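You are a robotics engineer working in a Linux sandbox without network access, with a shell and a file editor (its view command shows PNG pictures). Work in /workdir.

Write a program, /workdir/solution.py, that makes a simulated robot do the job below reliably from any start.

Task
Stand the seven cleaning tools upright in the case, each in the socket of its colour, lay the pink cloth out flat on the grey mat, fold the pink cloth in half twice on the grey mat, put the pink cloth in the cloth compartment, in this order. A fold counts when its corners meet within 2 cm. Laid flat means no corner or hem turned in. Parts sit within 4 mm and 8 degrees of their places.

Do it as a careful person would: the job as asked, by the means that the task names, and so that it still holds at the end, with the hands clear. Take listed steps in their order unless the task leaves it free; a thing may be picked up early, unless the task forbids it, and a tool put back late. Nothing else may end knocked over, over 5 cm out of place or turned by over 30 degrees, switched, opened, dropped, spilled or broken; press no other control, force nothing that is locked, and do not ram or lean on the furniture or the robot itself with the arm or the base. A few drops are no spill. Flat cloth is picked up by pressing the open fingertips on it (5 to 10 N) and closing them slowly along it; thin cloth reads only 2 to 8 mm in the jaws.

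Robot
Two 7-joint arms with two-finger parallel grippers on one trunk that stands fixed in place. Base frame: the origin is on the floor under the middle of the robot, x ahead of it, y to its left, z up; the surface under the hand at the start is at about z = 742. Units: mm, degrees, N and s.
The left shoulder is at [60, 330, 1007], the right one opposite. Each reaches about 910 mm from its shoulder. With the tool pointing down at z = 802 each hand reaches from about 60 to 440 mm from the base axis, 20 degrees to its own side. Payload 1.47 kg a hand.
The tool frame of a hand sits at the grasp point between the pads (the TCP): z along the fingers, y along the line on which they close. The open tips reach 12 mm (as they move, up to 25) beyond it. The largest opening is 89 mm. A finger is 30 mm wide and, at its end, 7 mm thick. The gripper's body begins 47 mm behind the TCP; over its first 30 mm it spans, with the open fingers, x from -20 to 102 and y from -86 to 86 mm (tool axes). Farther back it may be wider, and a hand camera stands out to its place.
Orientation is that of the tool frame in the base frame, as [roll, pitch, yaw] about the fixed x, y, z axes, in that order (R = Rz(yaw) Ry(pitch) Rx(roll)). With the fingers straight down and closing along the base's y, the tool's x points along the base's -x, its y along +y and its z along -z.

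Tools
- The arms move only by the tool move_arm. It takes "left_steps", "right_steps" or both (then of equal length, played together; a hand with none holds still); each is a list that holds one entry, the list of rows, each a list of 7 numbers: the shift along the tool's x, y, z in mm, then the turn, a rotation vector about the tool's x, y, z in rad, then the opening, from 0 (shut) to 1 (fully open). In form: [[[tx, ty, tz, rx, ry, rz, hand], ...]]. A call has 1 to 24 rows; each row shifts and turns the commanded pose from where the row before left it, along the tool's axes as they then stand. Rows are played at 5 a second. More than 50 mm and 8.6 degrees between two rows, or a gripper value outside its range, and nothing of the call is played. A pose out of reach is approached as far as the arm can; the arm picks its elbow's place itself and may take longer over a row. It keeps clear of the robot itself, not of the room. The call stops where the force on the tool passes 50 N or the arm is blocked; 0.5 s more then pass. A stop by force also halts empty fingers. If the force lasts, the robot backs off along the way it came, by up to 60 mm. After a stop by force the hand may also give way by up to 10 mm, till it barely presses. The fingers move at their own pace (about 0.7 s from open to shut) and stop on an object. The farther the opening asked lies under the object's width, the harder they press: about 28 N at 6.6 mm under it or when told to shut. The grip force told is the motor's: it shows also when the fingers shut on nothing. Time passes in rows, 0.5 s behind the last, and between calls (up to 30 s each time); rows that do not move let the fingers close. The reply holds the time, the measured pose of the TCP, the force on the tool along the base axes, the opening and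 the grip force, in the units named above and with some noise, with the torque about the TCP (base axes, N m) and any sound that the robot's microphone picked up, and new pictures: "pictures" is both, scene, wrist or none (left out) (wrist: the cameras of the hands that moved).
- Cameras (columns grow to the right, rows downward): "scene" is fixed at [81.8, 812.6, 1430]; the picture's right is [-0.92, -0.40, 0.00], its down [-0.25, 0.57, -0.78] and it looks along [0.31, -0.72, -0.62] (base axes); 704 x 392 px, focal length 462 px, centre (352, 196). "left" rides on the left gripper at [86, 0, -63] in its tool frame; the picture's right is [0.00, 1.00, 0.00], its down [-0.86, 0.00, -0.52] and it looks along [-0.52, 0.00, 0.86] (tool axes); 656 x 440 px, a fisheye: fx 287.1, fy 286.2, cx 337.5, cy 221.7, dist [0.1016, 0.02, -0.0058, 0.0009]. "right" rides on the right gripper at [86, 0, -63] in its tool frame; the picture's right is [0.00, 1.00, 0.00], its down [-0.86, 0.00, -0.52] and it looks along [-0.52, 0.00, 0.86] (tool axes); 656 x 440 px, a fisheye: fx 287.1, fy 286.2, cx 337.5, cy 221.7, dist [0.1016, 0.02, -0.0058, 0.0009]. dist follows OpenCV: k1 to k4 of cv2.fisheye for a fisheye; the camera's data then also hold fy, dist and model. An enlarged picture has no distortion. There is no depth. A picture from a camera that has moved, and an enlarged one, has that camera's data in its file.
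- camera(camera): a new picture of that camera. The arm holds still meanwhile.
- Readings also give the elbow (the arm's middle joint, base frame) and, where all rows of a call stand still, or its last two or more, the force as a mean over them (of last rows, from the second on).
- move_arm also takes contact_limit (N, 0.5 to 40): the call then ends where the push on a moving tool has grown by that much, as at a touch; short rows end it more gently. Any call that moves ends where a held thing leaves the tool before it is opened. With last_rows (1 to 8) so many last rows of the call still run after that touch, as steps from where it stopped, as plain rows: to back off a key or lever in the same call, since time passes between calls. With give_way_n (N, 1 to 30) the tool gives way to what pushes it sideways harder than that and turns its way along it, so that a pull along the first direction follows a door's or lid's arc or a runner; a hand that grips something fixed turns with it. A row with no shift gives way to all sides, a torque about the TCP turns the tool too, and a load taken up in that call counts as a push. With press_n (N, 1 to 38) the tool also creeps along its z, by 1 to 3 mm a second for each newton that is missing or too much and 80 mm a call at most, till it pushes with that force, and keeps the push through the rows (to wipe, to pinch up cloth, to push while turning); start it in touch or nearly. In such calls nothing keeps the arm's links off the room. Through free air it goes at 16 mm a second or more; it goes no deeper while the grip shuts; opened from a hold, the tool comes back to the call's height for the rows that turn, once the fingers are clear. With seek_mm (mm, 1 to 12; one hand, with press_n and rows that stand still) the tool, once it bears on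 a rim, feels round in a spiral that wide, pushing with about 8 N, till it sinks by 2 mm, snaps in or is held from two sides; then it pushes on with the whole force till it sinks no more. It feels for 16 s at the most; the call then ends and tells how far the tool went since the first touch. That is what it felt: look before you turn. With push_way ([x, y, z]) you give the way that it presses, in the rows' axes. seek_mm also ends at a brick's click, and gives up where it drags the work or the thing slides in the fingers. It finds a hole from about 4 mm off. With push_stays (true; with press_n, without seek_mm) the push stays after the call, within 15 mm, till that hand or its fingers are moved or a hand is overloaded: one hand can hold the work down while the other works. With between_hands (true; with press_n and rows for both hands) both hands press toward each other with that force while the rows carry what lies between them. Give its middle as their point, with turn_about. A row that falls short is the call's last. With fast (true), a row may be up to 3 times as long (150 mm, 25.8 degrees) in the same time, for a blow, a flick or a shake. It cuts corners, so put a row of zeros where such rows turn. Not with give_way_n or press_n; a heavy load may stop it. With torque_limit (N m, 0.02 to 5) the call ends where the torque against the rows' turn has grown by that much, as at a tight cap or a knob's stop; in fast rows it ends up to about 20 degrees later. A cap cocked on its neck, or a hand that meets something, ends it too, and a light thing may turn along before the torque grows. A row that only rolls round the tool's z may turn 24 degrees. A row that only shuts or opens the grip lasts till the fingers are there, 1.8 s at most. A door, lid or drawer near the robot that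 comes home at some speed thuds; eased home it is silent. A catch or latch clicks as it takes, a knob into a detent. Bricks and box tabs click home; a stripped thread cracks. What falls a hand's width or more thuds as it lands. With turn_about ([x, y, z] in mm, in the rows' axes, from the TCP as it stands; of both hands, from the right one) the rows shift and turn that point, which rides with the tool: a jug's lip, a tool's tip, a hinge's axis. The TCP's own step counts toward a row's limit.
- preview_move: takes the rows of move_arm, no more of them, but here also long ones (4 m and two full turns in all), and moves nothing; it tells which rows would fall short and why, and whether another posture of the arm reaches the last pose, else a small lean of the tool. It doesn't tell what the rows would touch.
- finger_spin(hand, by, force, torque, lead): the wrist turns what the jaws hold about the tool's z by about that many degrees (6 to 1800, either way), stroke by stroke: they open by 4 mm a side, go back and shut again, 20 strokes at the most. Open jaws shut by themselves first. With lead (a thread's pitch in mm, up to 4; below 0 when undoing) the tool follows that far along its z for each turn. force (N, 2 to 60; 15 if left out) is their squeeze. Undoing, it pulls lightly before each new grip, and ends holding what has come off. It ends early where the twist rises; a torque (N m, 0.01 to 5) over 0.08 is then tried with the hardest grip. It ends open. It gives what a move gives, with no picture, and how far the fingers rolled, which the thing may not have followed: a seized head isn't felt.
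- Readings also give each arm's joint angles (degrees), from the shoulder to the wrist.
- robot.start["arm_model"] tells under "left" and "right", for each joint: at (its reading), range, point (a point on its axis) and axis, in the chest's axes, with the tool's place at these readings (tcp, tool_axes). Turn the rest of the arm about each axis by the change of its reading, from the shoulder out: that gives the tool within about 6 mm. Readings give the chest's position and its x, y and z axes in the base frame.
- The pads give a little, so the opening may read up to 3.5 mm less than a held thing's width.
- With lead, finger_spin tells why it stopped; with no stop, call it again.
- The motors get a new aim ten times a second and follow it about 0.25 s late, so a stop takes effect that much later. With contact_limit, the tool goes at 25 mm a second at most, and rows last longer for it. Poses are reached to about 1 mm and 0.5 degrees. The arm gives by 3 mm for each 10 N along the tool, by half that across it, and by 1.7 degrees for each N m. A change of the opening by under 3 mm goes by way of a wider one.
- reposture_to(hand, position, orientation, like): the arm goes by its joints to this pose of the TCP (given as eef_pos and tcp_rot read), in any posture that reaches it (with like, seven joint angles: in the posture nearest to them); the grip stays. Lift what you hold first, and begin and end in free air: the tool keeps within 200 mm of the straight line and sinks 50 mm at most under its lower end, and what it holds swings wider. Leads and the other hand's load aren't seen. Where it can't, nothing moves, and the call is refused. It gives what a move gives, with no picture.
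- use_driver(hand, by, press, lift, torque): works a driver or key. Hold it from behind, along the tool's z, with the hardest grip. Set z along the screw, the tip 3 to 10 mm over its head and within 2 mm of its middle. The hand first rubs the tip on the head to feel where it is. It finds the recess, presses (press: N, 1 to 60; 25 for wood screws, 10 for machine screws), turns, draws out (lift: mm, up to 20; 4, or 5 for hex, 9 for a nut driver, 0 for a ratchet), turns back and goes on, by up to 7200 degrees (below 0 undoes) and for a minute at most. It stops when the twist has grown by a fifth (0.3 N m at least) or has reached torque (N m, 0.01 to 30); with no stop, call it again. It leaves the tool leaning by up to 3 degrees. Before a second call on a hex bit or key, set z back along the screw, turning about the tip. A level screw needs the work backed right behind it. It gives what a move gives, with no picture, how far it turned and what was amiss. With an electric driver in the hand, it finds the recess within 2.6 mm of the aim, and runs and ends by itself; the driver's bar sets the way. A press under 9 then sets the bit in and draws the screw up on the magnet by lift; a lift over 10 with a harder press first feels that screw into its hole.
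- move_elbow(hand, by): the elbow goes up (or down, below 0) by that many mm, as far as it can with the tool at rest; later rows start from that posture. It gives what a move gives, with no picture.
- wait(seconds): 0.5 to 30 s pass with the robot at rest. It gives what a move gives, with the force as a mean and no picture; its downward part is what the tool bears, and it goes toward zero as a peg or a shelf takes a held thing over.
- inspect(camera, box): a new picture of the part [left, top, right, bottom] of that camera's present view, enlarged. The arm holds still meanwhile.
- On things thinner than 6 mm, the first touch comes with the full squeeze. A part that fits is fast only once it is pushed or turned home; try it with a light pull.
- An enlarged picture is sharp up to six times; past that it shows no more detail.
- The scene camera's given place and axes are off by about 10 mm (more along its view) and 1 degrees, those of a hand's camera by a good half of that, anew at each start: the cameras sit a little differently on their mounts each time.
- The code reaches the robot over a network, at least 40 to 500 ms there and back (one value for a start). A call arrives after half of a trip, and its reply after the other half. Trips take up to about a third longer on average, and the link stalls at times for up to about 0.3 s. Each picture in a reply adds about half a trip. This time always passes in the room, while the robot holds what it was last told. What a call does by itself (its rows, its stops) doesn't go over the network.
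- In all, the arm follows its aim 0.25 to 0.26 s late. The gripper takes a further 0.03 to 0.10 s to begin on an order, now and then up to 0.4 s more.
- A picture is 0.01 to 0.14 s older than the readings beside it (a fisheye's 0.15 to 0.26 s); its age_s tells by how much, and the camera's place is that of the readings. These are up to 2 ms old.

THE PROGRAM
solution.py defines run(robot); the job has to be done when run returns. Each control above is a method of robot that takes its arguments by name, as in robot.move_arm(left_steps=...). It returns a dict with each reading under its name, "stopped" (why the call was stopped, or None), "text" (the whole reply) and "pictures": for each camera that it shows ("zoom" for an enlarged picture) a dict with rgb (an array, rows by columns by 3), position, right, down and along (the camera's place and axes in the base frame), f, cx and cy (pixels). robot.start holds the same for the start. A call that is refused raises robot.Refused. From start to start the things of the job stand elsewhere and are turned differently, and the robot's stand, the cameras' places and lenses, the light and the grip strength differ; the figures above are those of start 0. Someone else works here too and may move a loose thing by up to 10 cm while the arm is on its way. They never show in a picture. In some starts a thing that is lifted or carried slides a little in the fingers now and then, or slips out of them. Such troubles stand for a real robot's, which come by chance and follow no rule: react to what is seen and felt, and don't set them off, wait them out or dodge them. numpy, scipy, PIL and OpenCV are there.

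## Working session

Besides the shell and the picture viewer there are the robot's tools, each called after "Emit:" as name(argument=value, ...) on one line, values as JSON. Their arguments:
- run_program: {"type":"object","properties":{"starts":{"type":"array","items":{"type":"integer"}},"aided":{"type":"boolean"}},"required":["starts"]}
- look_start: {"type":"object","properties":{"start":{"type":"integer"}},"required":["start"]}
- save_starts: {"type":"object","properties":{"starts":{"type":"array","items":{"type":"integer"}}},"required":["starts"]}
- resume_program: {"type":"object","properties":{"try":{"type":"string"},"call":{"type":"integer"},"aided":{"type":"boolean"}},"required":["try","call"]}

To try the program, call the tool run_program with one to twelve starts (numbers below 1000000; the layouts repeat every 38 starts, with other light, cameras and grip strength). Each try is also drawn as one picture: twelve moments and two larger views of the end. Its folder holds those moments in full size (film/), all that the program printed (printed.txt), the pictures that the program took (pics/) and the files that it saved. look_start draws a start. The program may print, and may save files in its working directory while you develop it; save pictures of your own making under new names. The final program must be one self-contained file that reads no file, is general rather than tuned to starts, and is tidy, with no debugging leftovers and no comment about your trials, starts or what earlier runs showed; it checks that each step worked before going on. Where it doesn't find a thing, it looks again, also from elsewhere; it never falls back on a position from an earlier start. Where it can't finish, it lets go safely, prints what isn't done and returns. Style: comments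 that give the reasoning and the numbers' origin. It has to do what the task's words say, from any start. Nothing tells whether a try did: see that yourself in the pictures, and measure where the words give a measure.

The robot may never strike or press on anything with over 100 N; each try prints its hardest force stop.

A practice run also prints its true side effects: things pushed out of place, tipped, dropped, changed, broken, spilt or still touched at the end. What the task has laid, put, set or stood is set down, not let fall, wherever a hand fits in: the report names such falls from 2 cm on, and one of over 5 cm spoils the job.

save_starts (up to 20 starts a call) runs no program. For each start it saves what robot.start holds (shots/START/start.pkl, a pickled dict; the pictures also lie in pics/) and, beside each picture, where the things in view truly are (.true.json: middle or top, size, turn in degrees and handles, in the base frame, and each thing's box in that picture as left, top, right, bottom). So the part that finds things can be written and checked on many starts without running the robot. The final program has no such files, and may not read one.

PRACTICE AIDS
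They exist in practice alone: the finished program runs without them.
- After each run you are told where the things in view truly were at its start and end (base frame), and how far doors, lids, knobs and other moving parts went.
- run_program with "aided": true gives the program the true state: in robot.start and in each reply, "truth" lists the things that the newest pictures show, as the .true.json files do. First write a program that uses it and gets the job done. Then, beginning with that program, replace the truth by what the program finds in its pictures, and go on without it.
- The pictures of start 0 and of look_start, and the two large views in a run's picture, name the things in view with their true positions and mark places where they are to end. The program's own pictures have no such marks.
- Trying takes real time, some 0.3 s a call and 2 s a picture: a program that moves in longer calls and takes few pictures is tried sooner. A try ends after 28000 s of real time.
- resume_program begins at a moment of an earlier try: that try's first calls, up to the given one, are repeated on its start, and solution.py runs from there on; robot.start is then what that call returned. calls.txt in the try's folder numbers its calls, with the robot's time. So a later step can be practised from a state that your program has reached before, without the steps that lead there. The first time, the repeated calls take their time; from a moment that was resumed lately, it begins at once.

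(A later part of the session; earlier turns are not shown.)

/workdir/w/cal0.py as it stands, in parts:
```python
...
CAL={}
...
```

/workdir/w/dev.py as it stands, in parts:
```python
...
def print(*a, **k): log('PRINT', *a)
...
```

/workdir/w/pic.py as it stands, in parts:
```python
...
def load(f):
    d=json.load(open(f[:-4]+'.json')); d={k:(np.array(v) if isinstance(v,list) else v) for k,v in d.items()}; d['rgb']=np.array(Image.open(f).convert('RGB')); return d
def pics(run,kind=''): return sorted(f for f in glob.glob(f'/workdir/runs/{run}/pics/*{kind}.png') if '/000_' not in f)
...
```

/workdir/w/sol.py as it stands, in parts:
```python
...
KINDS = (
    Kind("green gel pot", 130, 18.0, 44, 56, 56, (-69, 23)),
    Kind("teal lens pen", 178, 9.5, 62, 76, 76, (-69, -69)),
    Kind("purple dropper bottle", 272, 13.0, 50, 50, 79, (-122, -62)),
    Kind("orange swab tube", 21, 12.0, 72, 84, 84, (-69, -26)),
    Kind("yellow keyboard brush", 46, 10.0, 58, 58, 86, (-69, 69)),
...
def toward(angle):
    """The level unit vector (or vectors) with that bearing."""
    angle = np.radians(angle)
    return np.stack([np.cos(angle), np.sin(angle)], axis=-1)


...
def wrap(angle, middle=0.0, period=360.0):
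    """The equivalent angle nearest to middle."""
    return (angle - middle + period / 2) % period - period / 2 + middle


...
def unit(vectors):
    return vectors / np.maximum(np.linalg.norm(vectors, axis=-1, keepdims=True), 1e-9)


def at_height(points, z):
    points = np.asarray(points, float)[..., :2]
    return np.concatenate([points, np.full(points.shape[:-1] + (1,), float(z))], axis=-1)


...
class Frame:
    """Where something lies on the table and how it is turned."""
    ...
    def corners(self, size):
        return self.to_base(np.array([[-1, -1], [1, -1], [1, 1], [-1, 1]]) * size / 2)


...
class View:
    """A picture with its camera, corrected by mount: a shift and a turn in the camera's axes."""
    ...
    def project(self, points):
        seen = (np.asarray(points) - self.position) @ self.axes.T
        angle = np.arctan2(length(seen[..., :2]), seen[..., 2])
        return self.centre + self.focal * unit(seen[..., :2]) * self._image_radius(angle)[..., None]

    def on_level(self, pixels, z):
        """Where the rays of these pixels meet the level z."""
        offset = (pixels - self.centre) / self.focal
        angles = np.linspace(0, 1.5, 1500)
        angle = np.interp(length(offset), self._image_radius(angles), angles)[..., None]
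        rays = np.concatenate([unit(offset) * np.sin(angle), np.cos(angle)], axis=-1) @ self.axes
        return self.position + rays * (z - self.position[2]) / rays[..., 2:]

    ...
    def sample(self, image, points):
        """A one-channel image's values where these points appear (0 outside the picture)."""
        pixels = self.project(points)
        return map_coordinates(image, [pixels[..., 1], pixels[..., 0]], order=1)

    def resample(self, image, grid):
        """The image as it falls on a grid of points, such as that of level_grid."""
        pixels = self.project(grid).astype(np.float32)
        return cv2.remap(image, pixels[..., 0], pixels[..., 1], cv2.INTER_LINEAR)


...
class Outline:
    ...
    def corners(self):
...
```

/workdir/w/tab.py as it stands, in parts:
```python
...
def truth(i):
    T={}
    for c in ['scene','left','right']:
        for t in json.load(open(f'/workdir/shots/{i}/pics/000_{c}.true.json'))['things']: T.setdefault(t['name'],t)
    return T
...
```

```bash
cd /workdir && cat src/50_clothsee.py w/dev.py w/exp1.py w/build.sh w/sum.sh w/mont.py
```

```text
# ------------------------------------------------------------------------------------------
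# Seeing the cloth
# ------------------------------------------------------------------------------------------
CLOTH_HUE = 335.0
CLOTH_SIZE = 280.0
OUTLINE_PITCH = 0.5


def pinkness(rgb):
    """Above 0 on the cloth. Red exceeds green there by a fifth of their sum or more, in light
    and in shade; unlike on the red and the purple tool, blue lies between the two."""
    red, green, blue = cv2.split(rgb)
    excess = red - green
    return np.minimum.reduce([excess - 0.13 * (red + green) - 3,
                              4 * (blue - green - 0.06 * excess), 2 * (red - blue) + 0.3 * excess])


@dataclass
class Corner:
    """A sharp, jutting point of the cloth's outline."""
    at: np.ndarray
    sides: np.ndarray       # unit vectors along the outline, away from the point
    runs: np.ndarray        # how far the outline keeps straight along each of them
    blunt: float            # how far the outline stays behind the point where the sides meet

    @property
    def inward(self):
        return unit(self.sides.sum(axis=0))

    @property
    def angle(self):
        return np.degrees(np.arccos(np.clip(self.sides[0] @ self.sides[1], -1, 1)))

    @property
    def promise(self):
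        """From 0 to 1: how much this looks like one of the cloth's own corners, lying free.
        Those are sharp and square with straight hems, where a fold is rounded."""
        return (np.exp(-((self.angle - 88) / 22) ** 2 - (self.blunt / 1.2) ** 2)
                * np.sqrt(np.prod(np.clip(self.runs / 45, 0, 1))))


class Outline:
    """The cloth's outline, anticlockwise, as it falls on the level that the cloth lies on."""

    def __init__(self, points):
        self.points = points
        self.area = cv2.contourArea(points.astype(np.float32))
        self.middle = points.mean(axis=0)

    @classmethod
    def seen(cls, view, middle, half, z=MAT_Z):
        """The outline of the largest pink patch within half of middle, or None."""
        pitch = max(OUTLINE_PITCH, half / 600)
        grid = level_grid(middle, half, z, pitch)
        pink = view.resample(pinkness(cv2.GaussianBlur(view.rgb, (0, 0), 0.7)), grid) > 0
        contours, _ = cv2.findContours(pink.astype(np.uint8), cv2.RETR_EXTERNAL, cv2.CHAIN_APPROX_NONE)
        contour = max(contours, key=cv2.contourArea, default=None)
        if contour is None or cv2.contourArea(contour) * pitch ** 2 < 0.05 * CLOTH_SIZE ** 2:
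            return None
        if cv2.contourArea(contour, oriented=True) < 0:
            contour = contour[::-1]
        points = gaussian_filter1d(grid[contour[:, 0, 1], contour[:, 0, 0], :2], 1.0, axis=0, mode="wrap")
        way = np.r_[0, np.cumsum(length(np.diff(points, axis=0)))]
        even = np.arange(0, way[-1], OUTLINE_PITCH)
        return cls(np.stack([np.interp(even, way, column) for column in points.T], axis=1))

    def _stretch(self, index, start, stop):
        """The outline from start to stop mm beyond a point (negative: before it)."""
        steps = np.arange(start, stop, np.sign(stop - start) * OUTLINE_PITCH) / OUTLINE_PITCH
        return self.points[(index + np.rint(steps).astype(int)) % len(self.points)]

    @cached_property
    def corners(self):
        reach = int(5 / OUTLINE_PITCH)
        chords = (np.roll(self.points, -reach, axis=0) - self.points) @ [1, 1j]
        bend = np.degrees(np.angle(chords * np.roll(chords, reach).conj()))
        corners = []
        for index in np.flatnonzero((bend > 35) & (bend == maximum_filter1d(bend, 2 * reach, mode="wrap"))):
            anchors, sides, runs = [], [], []
            for way in (1, -1):
                near, far = self._stretch(index, 2.5 * way, 10 * way), self._stretch(index, 2.5 * way, 330 * way)
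                side = unit(near[-4:].mean(axis=0) - near[:4].mean(axis=0))
                # A hem may curve gently; it has ended where it has swerved by 30 degrees.
                swerved = unit(far[reach:] - far[:-reach]) @ side < np.cos(np.radians(30))
                anchors.append(near.mean(axis=0))
                sides.append(side)
                runs.append(5 + OUTLINE_PITCH * np.argmax(np.r_[swerved, True]))
            along = np.linalg.lstsq(np.c_[sides[0], -sides[1]], anchors[1] - anchors[0], rcond=None)[0]
            blunt = length(self._stretch(index, -4, 4) - (anchors[0] + along[0] * sides[0])).min()
            corners.append(Corner(self.points[index], np.array(sides), np.array(runs), blunt))
        return sorted(corners, key=lambda corner: -corner.promise)


# ---- development hooks (not part of the final program)
import builtins, time as _time, traceback, pickle, json as _json
np.set_printoptions(precision=1, suppress=True, linewidth=250)
_log = open('log.txt', 'w'); TRUTH = {}; _N = [0]; _T0 = _time.time(); _SIM=[0]
def log(*a): builtins.print('[%d %.0fs]' % (_N[0], _SIM[0]), *[round(float(v),2) if isinstance(v,(float,np.floating)) else v for v in a], file=_log, flush=True)
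def print(*a, **k): log('PRINT', *a)
class Spy:
    def __init__(s, robot):
        s._r = robot; s.Refused = robot.Refused; s.start = dict(robot.start); s._note(robot.start)
        if s.start.get('time_s') != 0.0:
            s.start = dict(s.wait(seconds=0.5)); s.start['pictures'] = {c: s.camera(camera=c)['pictures'][c] for c in ('left', 'right')}
    def _note(s, r):
        for t in r.get('truth') or []: TRUTH[t['name']] = t
        _SIM[0] = r.get('time_s', _SIM[0])
    def __getattr__(s, name):
        def call(**kw):
            t = _time.time(); r = getattr(s._r, name)(**kw); _N[0] += 1; s._note(r)
            if name in ('move_arm', 'reposture_to'):
                hs = [h for h in ('left', 'right') if h + '_steps' in kw or kw.get('hand') == h]
                log('  .', name[:4], len(kw.get(hs[0] + '_steps', [[]])[0]), {k: v for k, v in kw.items() if 'steps' not in k and name == 'move_arm'} or '', '%.0fr' % (_time.time() - t),
                    *['%s %s F%s g%.1f/%.0f J%s' % (h[0].upper(), np.array(r[h + '_eef_pos']), np.array(r[h + '_force']), r[h + '_finger_gap'], r[h + '_grasp_force'], np.round(r[h + '_joint angles']).astype(int)) for h in hs], r['text'].split('time_s')[0].strip()[:260].replace('\n', ' '), (r['stopped'] or '')[:110])
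            return r
        return call
def ctruth():
    t = TRUTH.get('pink cloth'); return np.array(t['own_corners']) if t else np.zeros((0, 3))
_seen = Outline.seen.__func__
def _seen2(cls, view, middle, half, z=MAT_Z):
    o = _seen(cls, view, middle, half, z); pitch = half / 250
    im = view.resample(view.rgb, level_grid(middle, half, z, pitch)); im = np.ascontiguousarray((255 * (im / 255) ** .75).astype('u1').transpose(1, 0, 2)[::-1, ::-1, ::-1])
    px = lambda p: tuple(np.rint(250 - (np.array(p)[:2] - middle[:2])[::-1] / pitch).astype(int).tolist())
    for i, c in enumerate(ctruth()):
        p = px(view.on_level(view.project(c), z)); cv2.circle(im, p, 7, (0, 255, 255), 1); cv2.putText(im, str(i), (p[0] - 20, p[1] + 5), 0, .55, (0, 255, 255), 1)
    for c in (o.corners if o else []):
        if c.promise > .03: cv2.circle(im, px(c.at), 2, (0, 255, 0), -1); cv2.putText(im, '%d' % (100 * c.promise), px(c.at - 10 * pitch * c.inward), 0, .55, (0, 255, 0), 1)
    cv2.imwrite('%s%04d.png' % ('o' if half > 150 else 'c', _N[0]), im)
    pickle.dump(dict(pic={k: v for k, v in view.picture.items() if k != 'rgb'}, png=cv2.imencode('.png', view.picture['rgb'])[1], position=view.position, axes=view.axes, middle=middle, half=half, z=z, truth=ctruth(), open=TRUTH.get('pink cloth', {}).get('lies_open')), open('o%04d.pkl' % _N[0], 'wb'))
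    if half > 150: log('outline area', o and o.area / CLOTH_SIZE ** 2, 'open', TRUTH.get('pink cloth', {}).get('lies_open'), 'top', TRUTH.get('pink cloth', {}).get('top_z'), 'truth', ctruth().astype(int).tolist())
    return o
Outline.seen = classmethod(_seen2)
_fit_mount = fit_mount
def fit_mount(s, c):
    r = _fit_mount(s, c); log('mount', np.round(r[0], 2).tolist(), r[1].middle, r[1].turn, 'err', np.round(r[2], 2).tolist(), [len(x[1]) for x in s]); return r
def look_cloth(site, hand):
    rig=site.rig; m=at_height(site.mat.middle,MAT_Z)
    rig.move(hand.to(hand.view_pose(m,400),OPEN)); rig.settle()
    v=hand.look_closely(at_height(site.mat.corners(MAT_SIZE+60),MAT_Z)); return Outline.seen(v,m,260)
def refine(site,hand,c):
    rig=site.rig; p=at_height(c.at,MAT_Z)
    rig.move(hand.to(hand.view_pose(p,200,above=18),OPEN)); rig.settle()
    v=hand.look_closely(level_grid(p,70,MAT_Z,70)); o=Outline.seen(v,p,90)
    cs=[k for k in (o.corners if o else []) if length(k.at-c.at)<25]
    return cs[0] if cs else c
def pinch(site,hand,xy,closing,gap):
    rig=site.rig; best=None
    for yaw in (closing+90,closing-90):
        for tilt in (0,10,-10,20,-20,30,-30):
            q=Pose.putting(TIP,at_height(xy,MAT_Z+15*abs(np.sin(np.radians(tilt)))),yaw,tilt*toward(yaw))
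            if hand.reaches(q):
                cost=abs(tilt)*5+abs(wrap(yaw-hand.heading(xy)))
                if best is None or cost<best[0]: best=cost,q
    q=best[1]
    rig.move(hand.to(q+70*UP,gap),hand.to(q+9*UP))
    rig.move(hand.to(q+-6*UP,stride=4),contact_limit=4)
    rig.move(hand.to(rows=2),hand.to(gap=0,rows=3),hand.to(rows=2),press_n=7); q=hand.pose
    rig.move(hand.to(q+10*UP,stride=3),hand.to(q+40*UP,stride=15))
    log('pinched',hand.gap)
    if hand.gap<.7: raise Slipped('empty')
def strip(site,hand):
    m=site.mat.middle; s=hand.side; yaw=hand.pose.yaw
    yaw=np.clip(wrap(yaw,hand.heading(m)),hand.heading(m)-110,hand.heading(m)+110)
    f=lambda y,h: hand.tip_pose(np.array([m[0]-40,m[1]+s*y,MAT_Z+h]),yaw)
    site.rig.move(hand.to(hand.tip_pose(at_height(hand.tip,MAT_Z+200),yaw)),hand.to(f(-150,400)),hand.to(rows=2),hand.to(f(170,110),stride=35))
def run(robot):
    rig=Rig(Spy(robot)); site=Site(rig); L,R=rig.hands
    def pc(hand,c):
        for i in range(3):
            c=refine(site,hand,c)
            try: return pinch(site,hand,c.at+(14+3*i)*c.inward,bearing(c.inward),38+4*i)
            except Slipped as e: log('FAIL',e)
        raise Setback('no pinch')
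    try:
        site.survey(); log('mat',site.mat,TRUTH['grey mat']['top'],TRUTH['black kit case']['centre'])
        o=look_cloth(site,R); pc(R,o.corners[0]); strip(site,R)
        o=look_cloth(site,L); c=max(o.corners,key=lambda c:length(c.at-R.tip[:2])+30*c.promise); pc(L,c)
        rig.move(R.to(R.pose+-70*UP),R.to(gap=45,rows=2),R.to(R.pose+120*UP)); rig.rest(R)
        strip(site,L)
        o=look_cloth(site,R); c=max(o.corners,key=lambda c:length(c.at-L.tip[:2])+30*c.promise); c=refine(site,R,c)
        k=np.argmax(c.runs); s=min(c.runs[k]-15,75); n=unit(c.inward-c.sides[k]*(c.inward@c.sides[k])); log('asym',c.runs,s)
        pinch(site,R,c.at+s*c.sides[k]+13*n,bearing(n),36)
        m=site.mat.middle
        both=lambda x,w,h,**k: L.to(L.tip_pose(np.array([m[0]+x,m[1]+w/2,MAT_Z+h]),-90,(20,0)),**k)|R.to(R.tip_pose(np.array([m[0]+x,m[1]-w/2,MAT_Z+h]),yr,(20,0)),**k)
        yr=wrap(-90,R.pose.yaw,180)
        rig.move(both(0,270,310)); rig.move(both(0,400,310,stride=5),contact_limit=2); w=length(L.tip-R.tip); log('taut',w); w-=8
        rig.move(both(150,w,310),both(150,w,310,rows=2),both(-130,w,30,stride=30),both(-150,w,12,stride=20),both(-150,w,12,gap=40,rows=2),both(-160,w,120))
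        rig.rest(L); look_cloth(site,R)
    except Exception: log(traceback.format_exc())
#!/bin/bash
# build.sh            -> final solution.py ; build.sh dev [files] -> with logging hooks
cd /workdir; cat src/*.py > w/sol.py
if [ -z "$1" ]; then cp w/sol.py solution.py; else shift; cat w/sol.py w/dev.py "$@" > solution.py; fi
python3 -m py_compile solution.py
#!/bin/bash
cd /workdir; date; for d in runs/$1*; do echo == $d; grep -v -E "\]   \.|^  |outline|^$|Traceback|mount|\] mat ${2:+|$2}" $d/log.txt | cut -c1-${W:-170} | tr '\n' ';'; echo; done
"""mont.py cols width spec...   spec = file | rundir:kind:slice (kind may be empty); writes w/a.png"""
import sys,glob,os
from PIL import Image, ImageDraw
def mont(files,out,cols=3,w=656,hmax=None):
    ims=[Image.open(f).convert('RGB') for f in files]
    hmax=hmax or w
    def fit(im):
        k=min(w/im.size[0],hmax/im.size[1]); return im.resize((int(im.size[0]*k),int(im.size[1]*k)),Image.LANCZOS)
    ims=[fit(i) for i in ims]
    rows=[ims[i:i+cols] for i in range(0,len(ims),cols)]
    H=[max(i.size[1] for i in r) for r in rows]
    M=Image.new('RGB',(max(sum(i.size[0] for i in r) for r in rows),sum(H)));d=ImageDraw.Draw(M)
    for i,im in enumerate(ims):
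        x,y=sum(j.size[0] for j in rows[i//cols][:i%cols]),sum(H[:i//cols]); M.paste(im,(x,y)); d.text((x+3,y+3),files[i].replace('pics/','').replace('runs/','')[:-4],fill=(255,255,0))
    M.save(out)
def expand(s):
    if ':' not in s: return [s]
    d,k,sl=s.split(':',2)
    fs=sorted(f for f in glob.glob(f'runs/{d}/pics/*{k}.png') if '/000_' not in f)
    if ',' in sl or (sl and ':' not in sl): return [fs[int(i)] for i in sl.split(',') if i]
    return fs[slice(*[int(v) if v else None for v in sl.split(':')])] if sl else fs
if __name__=='__main__':
    if os.path.exists('w/a.png'): os.remove('w/a.png')
    mont([f for s in sys.argv[3:] for f in expand(s)],'w/a.png',int(sys.argv[1]),int(sys.argv[2]))
```

View /workdir/start0/pics/000_scene.png

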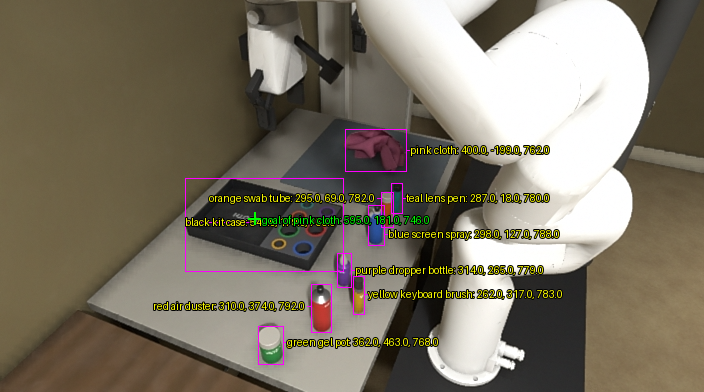

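```bash
cd /workdir && cat w/cal0.py w/pic.py w/tab.py && cat shots/1/pics/*left*.true.json | python3 -c "import sys,json; d=json.load(sys.stdin); [print(json.dumps(t)) for t in (d if isinstance(d,list) else d.get('things',d))]" | cut -c1-900; ls runs; ls runs/007_start1/pics | head -80
```

```text
import sys; sys.path.insert(0,'/workdir/w')
from pic import *; from tab import truth
import cv2
from scipy.optimize import least_squares
from scipy.spatial.transform import Rotation as Rot
from scipy.ndimage import map_coordinates
def R2(a): a=np.radians(a); return np.array([[np.cos(a),-np.sin(a)],[np.sin(a),np.cos(a)]])
def plane(c,uv,z):
    d=np.c_[(uv[:,0]-c['cx'])/c['f'],(uv[:,1]-c['cy'])/c['f'],np.ones(len(uv))]@np.array([c['right'],c['down'],c['along']]); return c['position']+d*((z-c['position'][2])/d[:,2:])
names='yellow green orange teal blue red purple'.split()
c=load('/workdir/runs/003_start0/pics/006_zoom.png')
uv=np.array([[1450,806],[1595,802],[1750,798],[1886,795],[1482,968],[1672,962],[1862,958.]])-[1312,440]
L=(plane(c,uv,770)[:,:2]-[540,179])@R2(2); L-=L.mean(0)-[-90,0]
RO=np.array([14.5,22.5,16.8,14.3,20.5,21.5,17.7])
def chroma(rgb): f=rgb.astype('f4'); return f.max(2)-f.min(2)
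def rings(c,case):
    ch=chroma(c['rgb']); sat=ch/(c['rgb'].max(2)+20.); C=L@R2(case['yaw']).T+case['centre'][:2]
    a=np.linspace(0,2*np.pi,48,endpoint=False); U=np.c_[np.cos(a),np.sin(a)]
    def samp(im,xy): uv=proj(c,np.c_[xy.reshape(-1,2),np.full(xy.size//2,770)]); return map_coordinates(im,uv.T[::-1],order=1).reshape(xy.shape[:-1])
    def score(Cs,ro): return (samp(sat,Cs[...,None,:]+(ro[...,None,None]-2)*U)-samp(sat,Cs[...,None,:]+(ro[...,None,None]+2)*U)).mean(-1)
    G=np.mgrid[-20:21:1.5,-20:21:1.5].reshape(2,-1).T
    C=C+G[score(C[None]+G[:,None],RO[None]).sum(1).argmax()]; out=[]
    for k in range(7):
        G=np.mgrid[-4:4.1:.5,-4:4.1:.5].reshape(2,-1).T; p=C[k]+G[score(C[k]+G,RO[k:k+1]).argmax()]
        res=[]
        for sg,r0 in ((1,RO[k]),(-1,RO[k]-4)):
            r=r0+sg*np.arange(-2,2.01,.1); v=samp(ch,p+r[None,:,None]*U[:,None]); hi=v[:,:5].mean(1,keepdims=True); lo=v[:,-5:].mean(1,keepdims=True)
            e=r0+sg*(-2.05+.1*np.clip((v-lo)/(hi-lo+1e-3),0,1).sum(1)); ok=(hi-lo)[:,0]>20
            if ok.sum()<40: break
            f=least_squares(lambda x:e[ok]-x[2]-U[ok]@x[:2],[0,0,r0],loss='cauchy',f_scale=.1); res.append(f.x)
        if len(res)==2:
            col=np.median([samp(c['rgb'][...,i].astype('f4'),p+(RO[k]-2)*U) for i in range(3)],axis=1)
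            out.append((k,proj(c,np.r_[p+res[0][:2],770])[0],res[0][2],res[1][2],col))
    return out
def corr(c,ref,x):
    A=np.array([ref['right'],ref['down'],ref['along']]); Q=Rot.from_rotvec(x[3:6]@A,degrees=True)
    return dict(c,position=c['position']+x[:3]@A,right=Q.apply(c['right']),down=Q.apply(c['down']),along=Q.apply(c['along']))
CAL={}
for s in (1,6,34):
    case=truth(s)['black kit case']; fs=pics(f'007_start{s}')[:22]; obs=[]
    for a,b in zip(fs[::2],fs[1::2]):
        ref,z=load(a),load(b); obs.append((int('right' in a.split('/')[-1]),ref,z,rings(z,case)))
    def res(x):
        Pn=np.c_[x[12:26].reshape(7,2),np.full(7,x[26])]
        return np.concatenate([(plane(corr(z,ref,x[6*h:6*h+6]),np.array([o[1] for o in r]),x[26])-Pn[[o[0] for o in r]])[:,:2].ravel() for h,ref,z,r in obs if r])
    f=least_squares(res,np.r_[np.zeros(12),(L@R2(case['yaw']).T+case['centre'][:2]).ravel(),770]); x=f.x; CAL[s]=x
    if __name__=='__main__':
        np.set_printoptions(precision=2,suppress=True,linewidth=200)
        print(s,[len(o[3]) for o in obs],'rms',f.fun.std(),x[:6],x[6:12],'z',x[26],'axes same',np.abs(obs[0][1]['along']-obs[0][2]['along']).max())
        print(((x[12:26].reshape(7,2)-case['centre'][:2])@R2(case['yaw'])).T)
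        for j in (2,3): print(np.array([np.median([o[j]*(corr(z,ref,x[6*h:6*h+6])['position'][2]-x[26])/(z['position'][2]-770) for h,ref,z,r in obs for o in r if o[0]==k]) for k in range(7)]))
        print([cv2.cvtColor(np.float32([[o[4]/255]]),cv2.COLOR_RGB2HSV)[0,0] for o in obs[0][3]])
import json,numpy as np,glob
from PIL import Image
def load(f):
    d=json.load(open(f[:-4]+'.json')); d={k:(np.array(v) if isinstance(v,list) else v) for k,v in d.items()}; d['rgb']=np.array(Image.open(f).convert('RGB')); return d
def pics(run,kind=''): return sorted(f for f in glob.glob(f'/workdir/runs/{run}/pics/*{kind}.png') if '/000_' not in f)
def proj(c,X):
    d=(np.atleast_2d(X)-np.array(c['position']))@np.array([c['right'],c['down'],c['along']]).T
    if c.get('model')=='fisheye':
        r=np.hypot(d[:,0],d[:,1])+1e-9; th=np.arctan2(r,d[:,2]); k=c['dist']; m=th*(1+k[0]*th**2+k[1]*th**4+k[2]*th**6+k[3]*th**8)/r
    else: m=1/d[:,2]
    return np.c_[c['cx']+c['f']*m*d[:,0],c['cy']+c.get('fy',c['f'])*m*d[:,1]]
import json,pickle,numpy as np
def truth(i):
    T={}
    for c in ['scene','left','right']:
        for t in json.load(open(f'/workdir/shots/{i}/pics/000_{c}.true.json'))['things']: T.setdefault(t['name'],t)
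    return T
if __name__=='__main__':
  sizes={}
  for i in range(38):
    try:T=truth(i)
    except Exception: continue
    d=pickle.load(open(f'shots/{i}/start.pkl','rb'))
    c=T['black kit case'];m=T.get('grey mat',{'top':None,'yaw':None});cl=T.get('pink cloth',{'centre':[0,0],'lies_open':0,'top_z':0})
    tools=[t for n,t in T.items() if n.split()[0] in 'blue red purple yellow green orange teal'.split() and 'size' in t]
    P=np.array([t['centre'][:2] for t in tools]);R=np.array([t['size'][0]/2 for t in tools])
    D=np.linalg.norm(P[:,None]-P[None],axis=2)-R[:,None]-R[None]+np.eye(len(P))*1e3
    for n,t in T.items(): sizes.setdefault(n,set()).add(tuple(t.get('size',[])))
    print(i,'case',c['centre'][:2],c['yaw'],c['foot_top_z'],'mat',m['top'],m['yaw'],'cl',cl['centre'][:2],cl['lies_open'],cl['top_z'],'n',len(tools),'x',P[:,0].min(),P[:,0].max(),'y',P[:,1].min(),P[:,1].max(),'gap %.0f'%D.min())
  for k,v in sizes.items(): print(k,v)
{"name": "black kit case", "centre": [655.0, 244.0, 755.0], "size": [298.0, 188.0, 30.0], "yaw": -17.0, "tilt": 0, "foot_top_z": [740.0, 770.0], "box": [268, 193, 423, 344]}
{"name": "blue screen spray", "centre": [418.0, 184.0, 788.0], "size": [32.0, 32.0, 97.0], "yaw": -10.0, "tilt": 0, "foot_top_z": [740.0, 837.0], "box": [272, 138, 306, 180]}
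{"name": "red air duster", "centre": [422.0, 253.0, 792.0], "size": [34.0, 34.0, 105.0], "yaw": 133.0, "tilt": 0, "foot_top_z": [740.0, 845.0], "box": [330, 140, 359, 186]}
{"name": "purple dropper bottle", "centre": [390.0, 127.0, 779.0], "size": [26.0, 26.0, 79.0], "yaw": -93.0, "tilt": 0, "foot_top_z": [740.0, 819.0], "box": [231, 121, 263, 151]}
{"name": "yellow keyboard brush", "centre": [484.0, 425.0, 783.0], "size": [20.0, 20.0, 86.0], "yaw": -102.0, "tilt": 0, "foot_top_z": [740.0, 826.0], "box": [447, 187, 481, 225]}
{"name": "green gel pot", "centre": [546.0, 432.0, 768.0], "size": [37.0, 37.0, 56.0], "yaw": 121.0, "tilt": 0, "foot_top_z": [740.0, 796.0], "box": [440, 217, 474, 255]}
{"name": "orange swab tube", "centre": [404.0, 461.0, 782.0], "size": [25.0, 25.0, 84.0], "yaw": -68.0, "tilt": 0, "foot_top_z": [740.0, 824.0], "box": [477, 135, 524, 174]}
{"name": "teal lens pen", "centre": [373.0, 388.0, 778.0], "size": [20.0, 20.0, 76.0], "yaw": 64.0, "tilt": 0, "foot_top_z": [740.0, 816.0], "box": [435, 112, 471, 142]}
{"name": "pink cloth", "centre": [525.0, -115.0, 762.0], "corners": [[452.0, -50.0, 761.0], [512.0, -216.0, 743.0], [621.0, -93.0, 763.0], [592.0, -44.0, 743.0]], "top_z": 796.0, "own_corners": [[452.0, -50.0, 761.0], [508.0, -105.0, 743.0], [482.0, -160.0, 745.0], [592.0, -44.0, 743.0]], "lies_open": 0.28, "box": [89, 170, 179, 270]}
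{"name": "grey mat", "top": [560.0, -105.0, 742.0], "size": [360.0, 380.0], "yaw": -90.0}
{"name": "cloth compartment", "top": [707.0, 227.0, 746.0], "size": [180.0, 180.0], "yaw": -17.0}
003_start0
004_start1
004_start2
004_start22
005_start1
006_start1
007_start1
007_start34
007_start6
008_start1
008_start20
008_start22
008_start27
008_start34
008_start4
008_start7
008_start9
009_start1
009_start22
009_start34
009_start7
009_start9
000_left.json
000_left.png
000_right.json
000_right.png
000_scene.json
000_scene.png
008_left.json
008_left.png
009_zoom.json
009_zoom.png
012_left.json
012_left.png
013_zoom.json
013_zoom.png
017_left.json
017_left.png
018_zoom.json
018_zoom.png
021_left.json
021_left.png
022_zoom.json
022_zoom.png
024_left.json
024_left.png
025_zoom.json
025_zoom.png
028_left.json
028_left.png
029_zoom.json
029_zoom.png
033_right.json
033_right.png
034_zoom.json
034_zoom.png
037_right.json
037_right.png
038_zoom.json
038_zoom.png
042_right.json
042_right.png
043_zoom.json
043_zoom.png
046_right.json
046_right.png
047_zoom.json
047_zoom.png
049_right.json
049_right.png
050_zoom.json
050_zoom.png
054_left.json
054_left.png
055_zoom.json
055_zoom.png
057_left.json
057_left.png
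059_zoom.json
059_zoom.png
061_left.json
061_left.png
062_zoom.json
062_zoom.png
065_left.json
065_left.png
066_zoom.json
066_zoom.png
068_left.json
068_left.png
069_zoom.json
069_zoom.png
072_left.json
072_left.png
073_zoom.json
073_zoom.png
075_left.json
075_left.png
076_zoom.json
076_zoom.png
081_left.json
081_left.png
```

```bash
cd /workdir && cat > w/prof.py <<'E'
import sys; sys.path.insert(0,'/workdir/w')
from cal0 import *
import sol
rows=[]
for s in (1,6):
    T=truth(s); fs=pics(f'007_start{s}','zoom')[11:18]
    V=[sol.View(load(f),np.zeros(6)) for f in fs]
    ims=[]
    for k in sol.KINDS:
        c=np.array(T[k.name]['centre'])
        i=np.argmin([np.linalg.norm((v.project(c)-v.size/2)/v.size) for v in V])
        v=sol.View(load(fs[i]),CAL[s][:6])
        d=sol.unit((c-v.position)[:2]); side=np.array([d[1],-d[0],0])
        u,z=np.meshgrid(np.arange(-28,28,.25),np.arange(115,-10,-.25))
        g=np.r_[c[:2],740]+u[...,None]*side+z[...,None]*sol.UP
        im=v.resample(v.rgb,g).astype('u1')[...,::-1].copy()
        for h in range(0,111,10):
            y=int((115-h)*4); cv2.line(im,(0,y),(14,y),(0,255,255)); cv2.line(im,(210,y),(224,y),(0,255,255)); cv2.putText(im,str(h),(0,y-2),0,.35,(0,255,255))
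        ims.append(im); print(k.name,np.degrees(np.arctan2(v.position[2]-c[2],np.linalg.norm((c-v.position)[:2]))), v.size)
    rows.append(np.hstack(ims))
cv2.imwrite('w/a.png',np.vstack(rows))
E
python3 w/prof.py
```

```text
green gel pot 48.31442524245033 [656 656]
teal lens pen 48.75563402820347 [656 656]
purple dropper bottle 48.63848944232055 [656 656]
orange swab tube 48.7560478335005 [656 656]
yellow keyboard brush 48.33009468727774 [656 656]
blue screen spray 48.588562504793714 [656 656]
red air duster 48.55145510945543 [656 656]
green gel pot 50.509751432603686 [656 656]
teal lens pen 50.27067394470443 [656 656]
purple dropper bottle 49.556914256861816 [656 656]
orange swab tube 49.60062705663087 [656 656]
yellow keyboard brush 49.580248573418764 [656 656]
blue screen spray 57.707304922333186 [656 656]
red air duster 49.65565411244521 [656 656]
```

View /workdir/w/a.png

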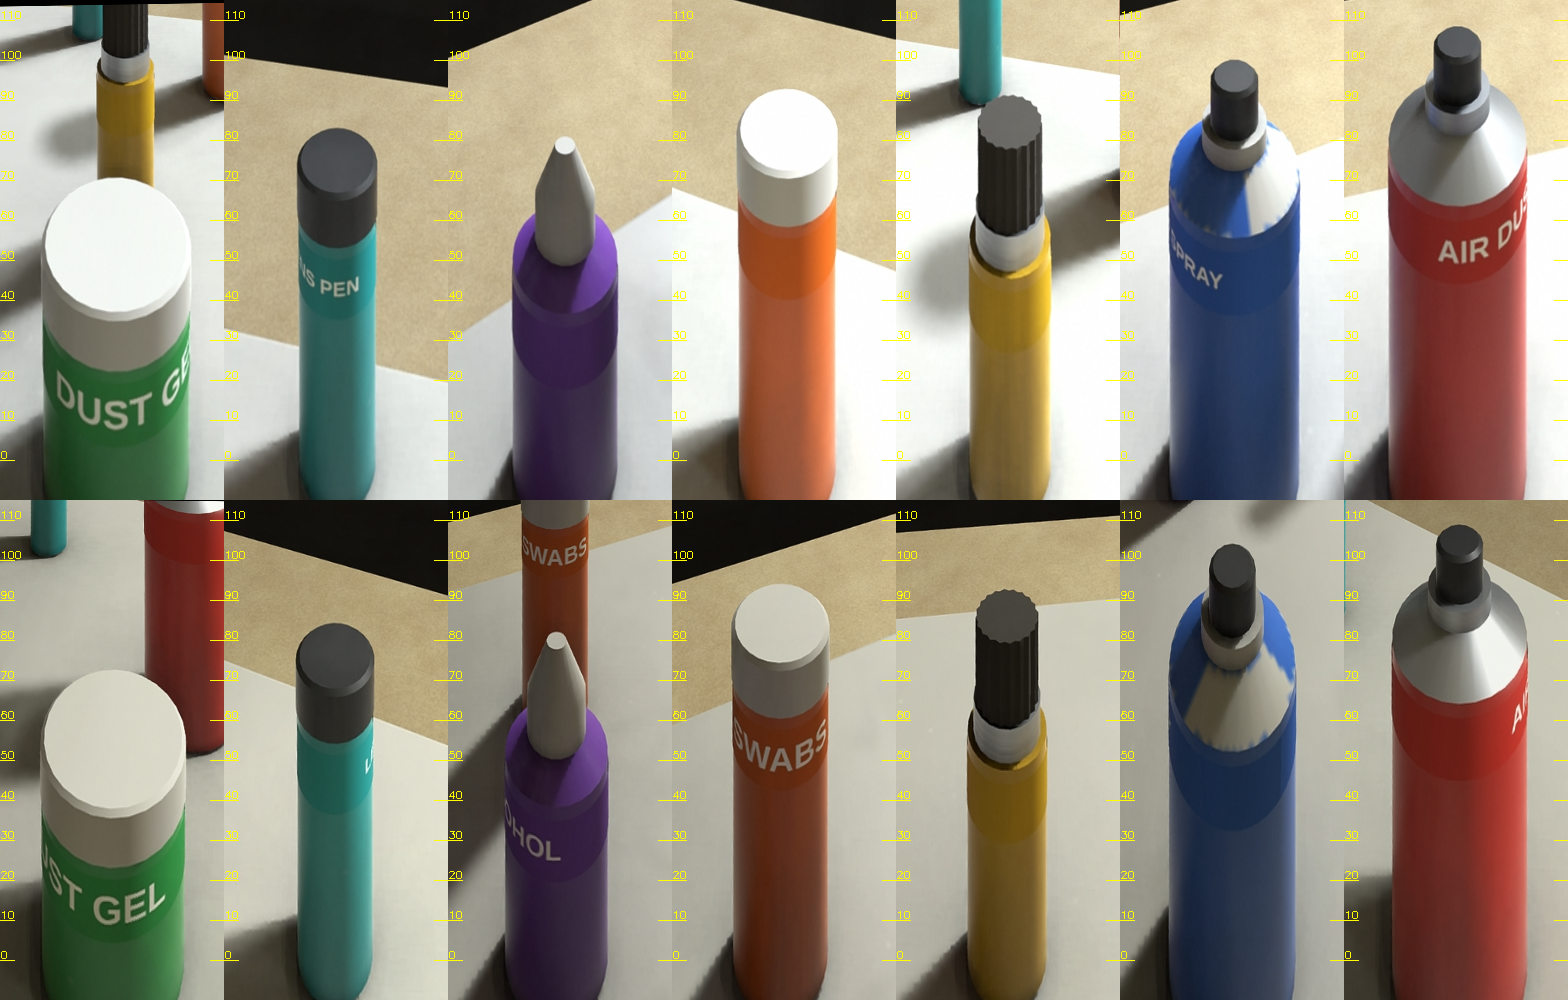

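```bash
cd /workdir && grep -n "\. move" runs/009_start1/log.txt | tail -4 | cut -c1-420; grep "\. move" runs/009_start9/log.txt | tail -2 | cut -c1-420;  grep "\. move" runs/009_start34/log.txt | tail -3 | cut -c1-520; python3 -c "
import pickle
d=pickle.load(open('shots/1/start.pkl','rb'))
for h in ('left','right'):
  m=d['arm_model'][h]; print(m)
"
```

```text
11:[22 48s]   . move 17  2r R [ 399.    73.8 1034.6] F[-1.  -0.2  0.1] g88.8/0 J[ 35 -12  11 150 -15 -18  14]  
12:[25 53s]   . move 13  3r R [ 510.   132.4 1043.8] F[ 0.4 -0.8  0.3] g88.8/0 J[155 -50 -93  99 -38  45 -57]  
13:[28 59s]   . move 12  2r R [476.6 168.  983.4] F[ 0.3 -0.5 -0.4] g88.8/0 J[ 175  -24 -124  113  -59   16   43]  
14:[31 64s]   . move 12  2r R [ 443.9  187.6 1030.9] F[ 0.2  0.6 -0.2] g88.8/0 J[175 -46 -91 100 -84  70 106]  
[28 58s]   . move 12  2r R [470.  203.1 986.5] F[0.  0.6 0.3] g89.0/0 J[ 175  -34 -117  107  -70   24   48]  
[31 62s]   . move 12  2r R [ 450.7  212.8 1015.4] F[-1.1 -0.7 -0.4] g89.0/0 J[175 -57 -88 100 -93  67  86]  
[64 137s]   . move 8  8r R [ 446.9 -179.3 1056.1] F[-0.5  0.1  0.3] g88.9/0 J[ 67 -34 -37 131 -26  61  20]  
[67 141s]   . move 5  7r R [ 319.2 -156.2  865.7] F[ 0.   0.5 -0.4] g88.9/0 J[ 68 -35 -38 164 -33  40  24]  
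[70 145s]   . move 8  6r R [400.  -69.3 837.9] F[-0.5 -0.1  0.5] g35.9/0 J[ 95   6 -57 137   7  39 -34]  stopped in row 7 (right hand): the force on the tool passed its limit at 50 N (the readings are from after the
{'at': [35.59, -27.34, -16.4, 126.31, -7.56, 80.16, -157.76], 'range': [[-175.0, 175.0], [-116.0, 118.0], [-175.0, 175.0], [-3.0, 181.0], [-175.0, 175.0], [-95.0, 178.0], [-175.0, 175.0]], 'point': [[60.0, 330.0, 0.0], [60.0, 330.0, 0.0], [-49.4, 408.3, 260.3], [-4.4, 394.3, 283.4], [323.9, 271.1, 300.6], [323.9, 271.1, 300.6], [394.3, 242.3, 203.6]], 'axis': [[0.0, 0.0, -1.0], [0.582, 0.8132, 0.0], [0.3735, -0.2673, -0.8883], [0.3543, 0.9261, -0.1297], [-0.912, 0.3729, 0.1709], [0.3785, 0.9256, 0.0], [0.0, 0.0, 1.0]], 'slides': [False, False, False, False, False, False, False], 'tcp': [394.3, 242.3, 53.8], 'tool_axes': [[-1.0, -0.0001, 0.0], [-0.0001, 1.0, 0.0], [0.0, 0.0, -1.0]]}
{'at': [47.91, -18.52, -10.84, 116.49, -3.46, 81.74, -141.88], 'range': [[-175.0, 175.0], [-116.0, 118.0], [-175.0, 175.0], [-3.0, 181.0], [-175.0, 175.0], [-95.0, 178.0], [-175.0, 175.0]], 'point': [[60.0, -330.0, 0.0], [60.0, -330.0, 0.0], [-2.4, -399.1, 277.8], [37.7, -369.4, 294.2], [316.0, -157.0, 321.5], [316.0, -157.0, 321.5], [375.8, -110.1, 224.5]], 'axis': [[0.0, 0.0, 1.0], [-0.7421, 0.6703, 0.0], [-0.2129, -0.2358, 0.9482], [-0.6093, 0.7907, 0.0598], [0.7786, 0.6109, -0.1437], [-0.6173, 0.7867, -0.0001], [0.0, -0.0001, -1.0]], 'slides': [False, False, False, False, False, False, False], 'tcp': [375.8, -110.1, 74.7], 'tool_axes': [[-1.0, 0.0001, 0.0], [0.0001, 1.0, -0.0001], [0.0, -0.0001, -1.0]]}
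```

```bash
cd /workdir && cat > w/hue.py <<'E'
import sys; sys.path.insert(0,'/workdir/w')
from tab import truth; import sol, pickle, numpy as np, cv2
from sol import *
np.set_printoptions(precision=2,suppress=True,linewidth=200)
H={k.name:[] for k in KINDS}; H['cloth']=[]
for s in range(38):
    T=truth(s); d=pickle.load(open(f'shots/{s}/start.pkl','rb'))
    for cam in ('left','right'):
        rgb=d['pictures'][cam]['rgb'].astype('f4'); hsv=cv2.cvtColor(rgb/255,cv2.COLOR_RGB2HSV)
        import json
        for t in json.load(open(f'/workdir/shots/{s}/pics/000_{cam}.true.json'))['things']:
            n=t['name']; 
            if n=='pink cloth': n='cloth'; h0=335
            elif n in H: h0=[k.hue for k in KINDS if k.name==n][0]
            else: continue
            l,tp,r,b=t['box']; p=hsv[max(tp,0):b,max(l,0):r].reshape(-1,3)
            p=p[(abs(wrap(p[:,0]-h0))<(14 if h0<60 else 30))&(p[:,1]>.25)&(p[:,1]*p[:,2]>.05)]
            if len(p)>80: H[n].append([np.median(wrap(p[:,0],h0)),np.median(p[:,1]),np.median(p[:,2])])
for n,v in H.items(): print(n,len(v),np.percentile(v,[0,10,50,90,100],axis=0).T.round(2).tolist())
E
python3 w/hue.py
```

```text
Traceback (most recent call last):
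  File "/workdir/w/hue.py", line 16, in <module>
    l,tp,r,b=t['box']; p=hsv[max(tp,0):b,max(l,0):r].reshape(-1,3)
             ~^^^^^^^
KeyError: 'box'
```

```bash
cd /workdir && sed -i "s/            l,tp,r,b=t\['box'\]/            if 'box' not in t: continue\n            l,tp,r,b=t['box']/" w/hue.py && python3 w/hue.py; ls runs/009_start34; grep -i -h "stop" runs/009_start34/*.txt | cut -c1-400 | head
```

```text
green gel pot 56 [[106.67, 115.82, 122.61, 128.23, 134.12], [0.32, 0.37, 0.43, 0.48, 0.52], [0.15, 0.22, 0.29, 0.36, 0.48]]
teal lens pen 62 [[163.12, 169.32, 176.01, 181.65, 188.23], [0.32, 0.38, 0.47, 0.57, 0.7], [0.15, 0.19, 0.29, 0.54, 0.65]]
purple dropper bottle 75 [[263.33, 266.07, 273.51, 281.71, 291.82], [0.39, 0.42, 0.47, 0.55, 0.6], [0.16, 0.2, 0.33, 0.6, 0.75]]
orange swab tube 73 [[12.0, 16.38, 18.39, 21.45, 26.25], [0.35, 0.53, 0.66, 0.76, 0.86], [0.21, 0.28, 0.43, 0.77, 0.85]]
yellow keyboard brush 70 [[33.75, 35.61, 38.17, 41.45, 43.82], [0.34, 0.43, 0.58, 0.68, 0.72], [0.23, 0.31, 0.42, 0.61, 0.77]]
blue screen spray 70 [[218.18, 220.42, 221.58, 223.81, 225.0], [0.37, 0.47, 0.54, 0.66, 0.72], [0.2, 0.22, 0.35, 0.73, 0.88]]
red air duster 62 [[0.72, 2.79, 4.4, 7.2, 10.96], [0.37, 0.51, 0.62, 0.68, 0.72], [0.27, 0.31, 0.41, 0.69, 0.85]]
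cloth 76 [[328.89, 334.68, 339.66, 344.0, 348.29], [0.42, 0.46, 0.48, 0.51, 0.53], [0.3, 0.36, 0.46, 0.63, 0.79]]
c0043.png
c0055.png
c0069.png
calls.txt
film
film.png
log.txt
o0040.pkl
o0040.png
o0043.pkl
o0052.pkl
o0052.png
o0055.pkl
o0066.pkl
o0066.png
o0069.pkl
pics
printed.txt
solution.py
[45 85s]   . move 5 {'contact_limit': 4} 4r R [595.1 -45.  768.3] F[-0.5  0.6  1.7] g38.3/0 J[ 53  45 -31  92  28  50  43]  stopped in row 5 (right hand): the force on the tool changed by as much as was asked; the commanded pose now l
[57 116s]   . move 4 {'contact_limit': 4} 4r L [485.5 -49.9 767.7] F[ 0.   0.2 -0.1] g37.5/0 J[ 56  36 -16 104  13  42  39]  stopped in row 4 (left hand): the force on the tool changed by as much as was asked; the commanded pose now li
[70 145s]   . move 8  6r R [400.  -69.3 837.9] F[-0.5 -0.1  0.5] g35.9/0 J[ 95   6 -57 137   7  39 -34]  stopped in row 7 (right hand): the force on the tool passed its limit at 50 N (the readings are from after the
    raise (Slipped if "left the tool" in stopped else Setback)(stopped)
<run_path>.Setback: stopped in row 7 (right hand): the force on the tool passed its limit at 50 N (the readings are from after the stop); the commanded pose is now the measured one
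```

```bash
cd /workdir && python3 - <<'E'
s=open('w/hue.py').read()
s=s.replace("hsv=cv2.cvtColor","v=View(d['pictures'][cam],np.zeros(6)); c=T['black kit case']; fr=Frame(np.array(c['centre'][:2]),c['yaw']); P=at_height(fr.middle+230*toward(np.arange(0,360,2)),740); col=np.array([v.sample(rgb[...,i],P) for i in range(3)]).T; col=col[(col.max(1)<248)&(col.min(1)>=np.percentile(col.min(1),40))]; w=np.median(col/col.mean(1,keepdims=True),axis=0); W.append(w); rgb=(rgb/w).astype('f4'); hsv=cv2.cvtColor").replace("for s in range","W=[]\nfor s in range")+"print(np.nanpercentile(W,[0,10,50,90,100],axis=0))\n"
open('w/hue2.py','w').write(s)
E
python3 w/hue2.py 2>&1 | tail -14; python3 w/mont.py 2 656 shots/0/pics/000_left.png shots/5/pics/000_left.png 007_start1:left:0, 007_start34:left:7,
```

```text
green gel pot 59 [[117.41, 124.04, 129.87, 132.35, 135.42], [0.3, 0.37, 0.43, 0.49, 0.54], [0.15, 0.21, 0.28, 0.35, 0.48]]
teal lens pen 62 [[175.18, 178.31, 181.84, 185.02, 191.77], [0.31, 0.4, 0.49, 0.6, 0.72], [0.15, 0.19, 0.29, 0.56, 0.68]]
purple dropper bottle 75 [[261.05, 264.66, 266.65, 270.76, 278.2], [0.41, 0.44, 0.49, 0.56, 0.6], [0.17, 0.21, 0.33, 0.63, 0.77]]
orange swab tube 72 [[11.87, 16.13, 17.93, 20.73, 25.01], [0.34, 0.52, 0.65, 0.76, 0.85], [0.21, 0.27, 0.42, 0.75, 0.82]]
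yellow keyboard brush 69 [[35.33, 37.32, 39.75, 42.0, 43.88], [0.35, 0.4, 0.56, 0.66, 0.7], [0.23, 0.3, 0.4, 0.57, 0.77]]
blue screen spray 70 [[220.01, 221.22, 222.38, 223.85, 225.0], [0.38, 0.49, 0.57, 0.68, 0.74], [0.2, 0.24, 0.36, 0.76, 0.91]]
red air duster 62 [[-0.27, 1.54, 2.67, 4.14, 6.23], [0.32, 0.49, 0.59, 0.64, 0.71], [0.25, 0.29, 0.4, 0.67, 0.79]]
cloth 76 [[324.83, 330.04, 333.72, 336.35, 339.6], [0.42, 0.44, 0.47, 0.48, 0.5], [0.29, 0.34, 0.44, 0.6, 0.75]]
[[0.98 0.99 0.86]
 [1.01 1.   0.92]
 [1.04 1.   0.95]
 [1.07 1.01 0.99]
 [1.12 1.03 1.02]]
```

View /workdir/w/a.png

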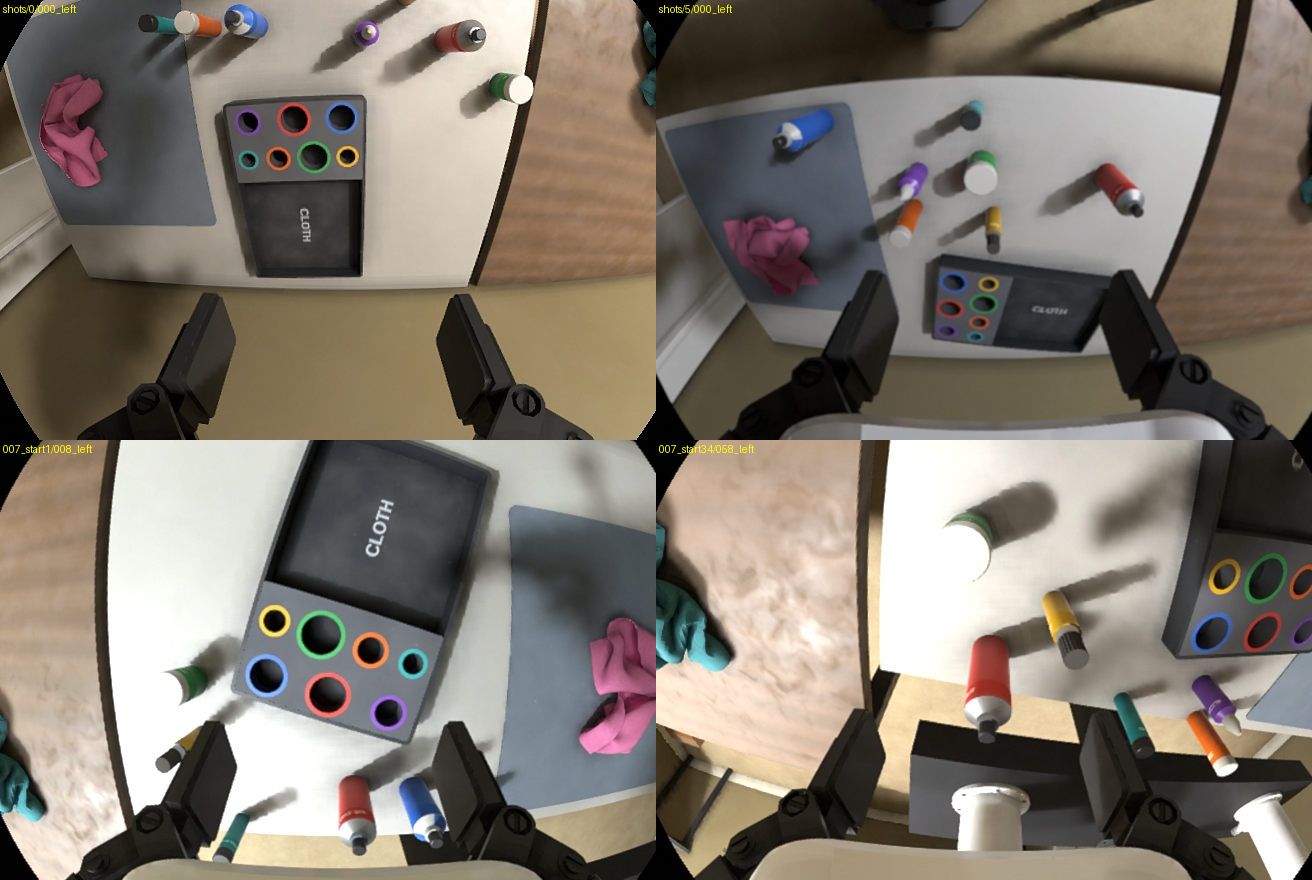

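```bash
cd /workdir && cat w/t1.py && python3 - <<'E'
import sys; sys.path.insert(0,'w')
from tab import *
import sol
P=[];C=[];D=[]
for i in range(38):
    T=truth(i); m=np.array(T['grey mat']['top'][:2])
    p=np.array([T[k.name]['centre'][:2] for k in sol.KINDS if k.name in T]); P+=list(p-m); D.append(np.linalg.norm(p-[60,330],axis=1).round().astype(int)[[np.argmin(np.linalg.norm(p-[60,330],axis=1)),np.argmax(np.linalg.norm(p-[60,330],axis=1))]].tolist())
    c=T['black kit case']; C+=list(sol.Frame(np.array(c['centre'][:2]),c['yaw']).corners(sol.CASE_SIZE)-m)
print(np.percentile(P,[0,10,50,90,100],axis=0)); print(np.percentile(C,[0,100],axis=0)); print(D)
import pickle
d=pickle.load(open('shots/5/start.pkl','rb')); v=sol.View(d['pictures']['left'],np.zeros(6)); print(v.on_level(np.array([[563,96.],[4,120],[110,333],[340,357]]),740)[:,:2]-truth(5)['grey mat']['top'][:2])
E
```

```text
import sys,pickle,time; sys.path.insert(0,'/workdir/w')
from sol import *; from tab import truth
for s in range(38):
    d=pickle.load(open(f'/workdir/shots/{s}/start.pkl','rb')); T=truth(s); t=time.time()
    c=spot_case(View(d['pictures']['left'],np.zeros(6))); t1=time.time()-t; m=spot_mat(View(d['pictures']['right'],np.zeros(6)))
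    C=T['black kit case']
    print(s,c and (np.round(c.middle-C['centre'][:2]),int(wrap(c.turn-C['yaw']))),m and 'grey mat' in T and (np.round(m.middle-T['grey mat']['top'][:2]),m.turn),end=' | ')
print(t1,time.time()-t)Traceback (most recent call last):
  File "<stdin>", line 6, in <module>
KeyError: 'grey mat'
```

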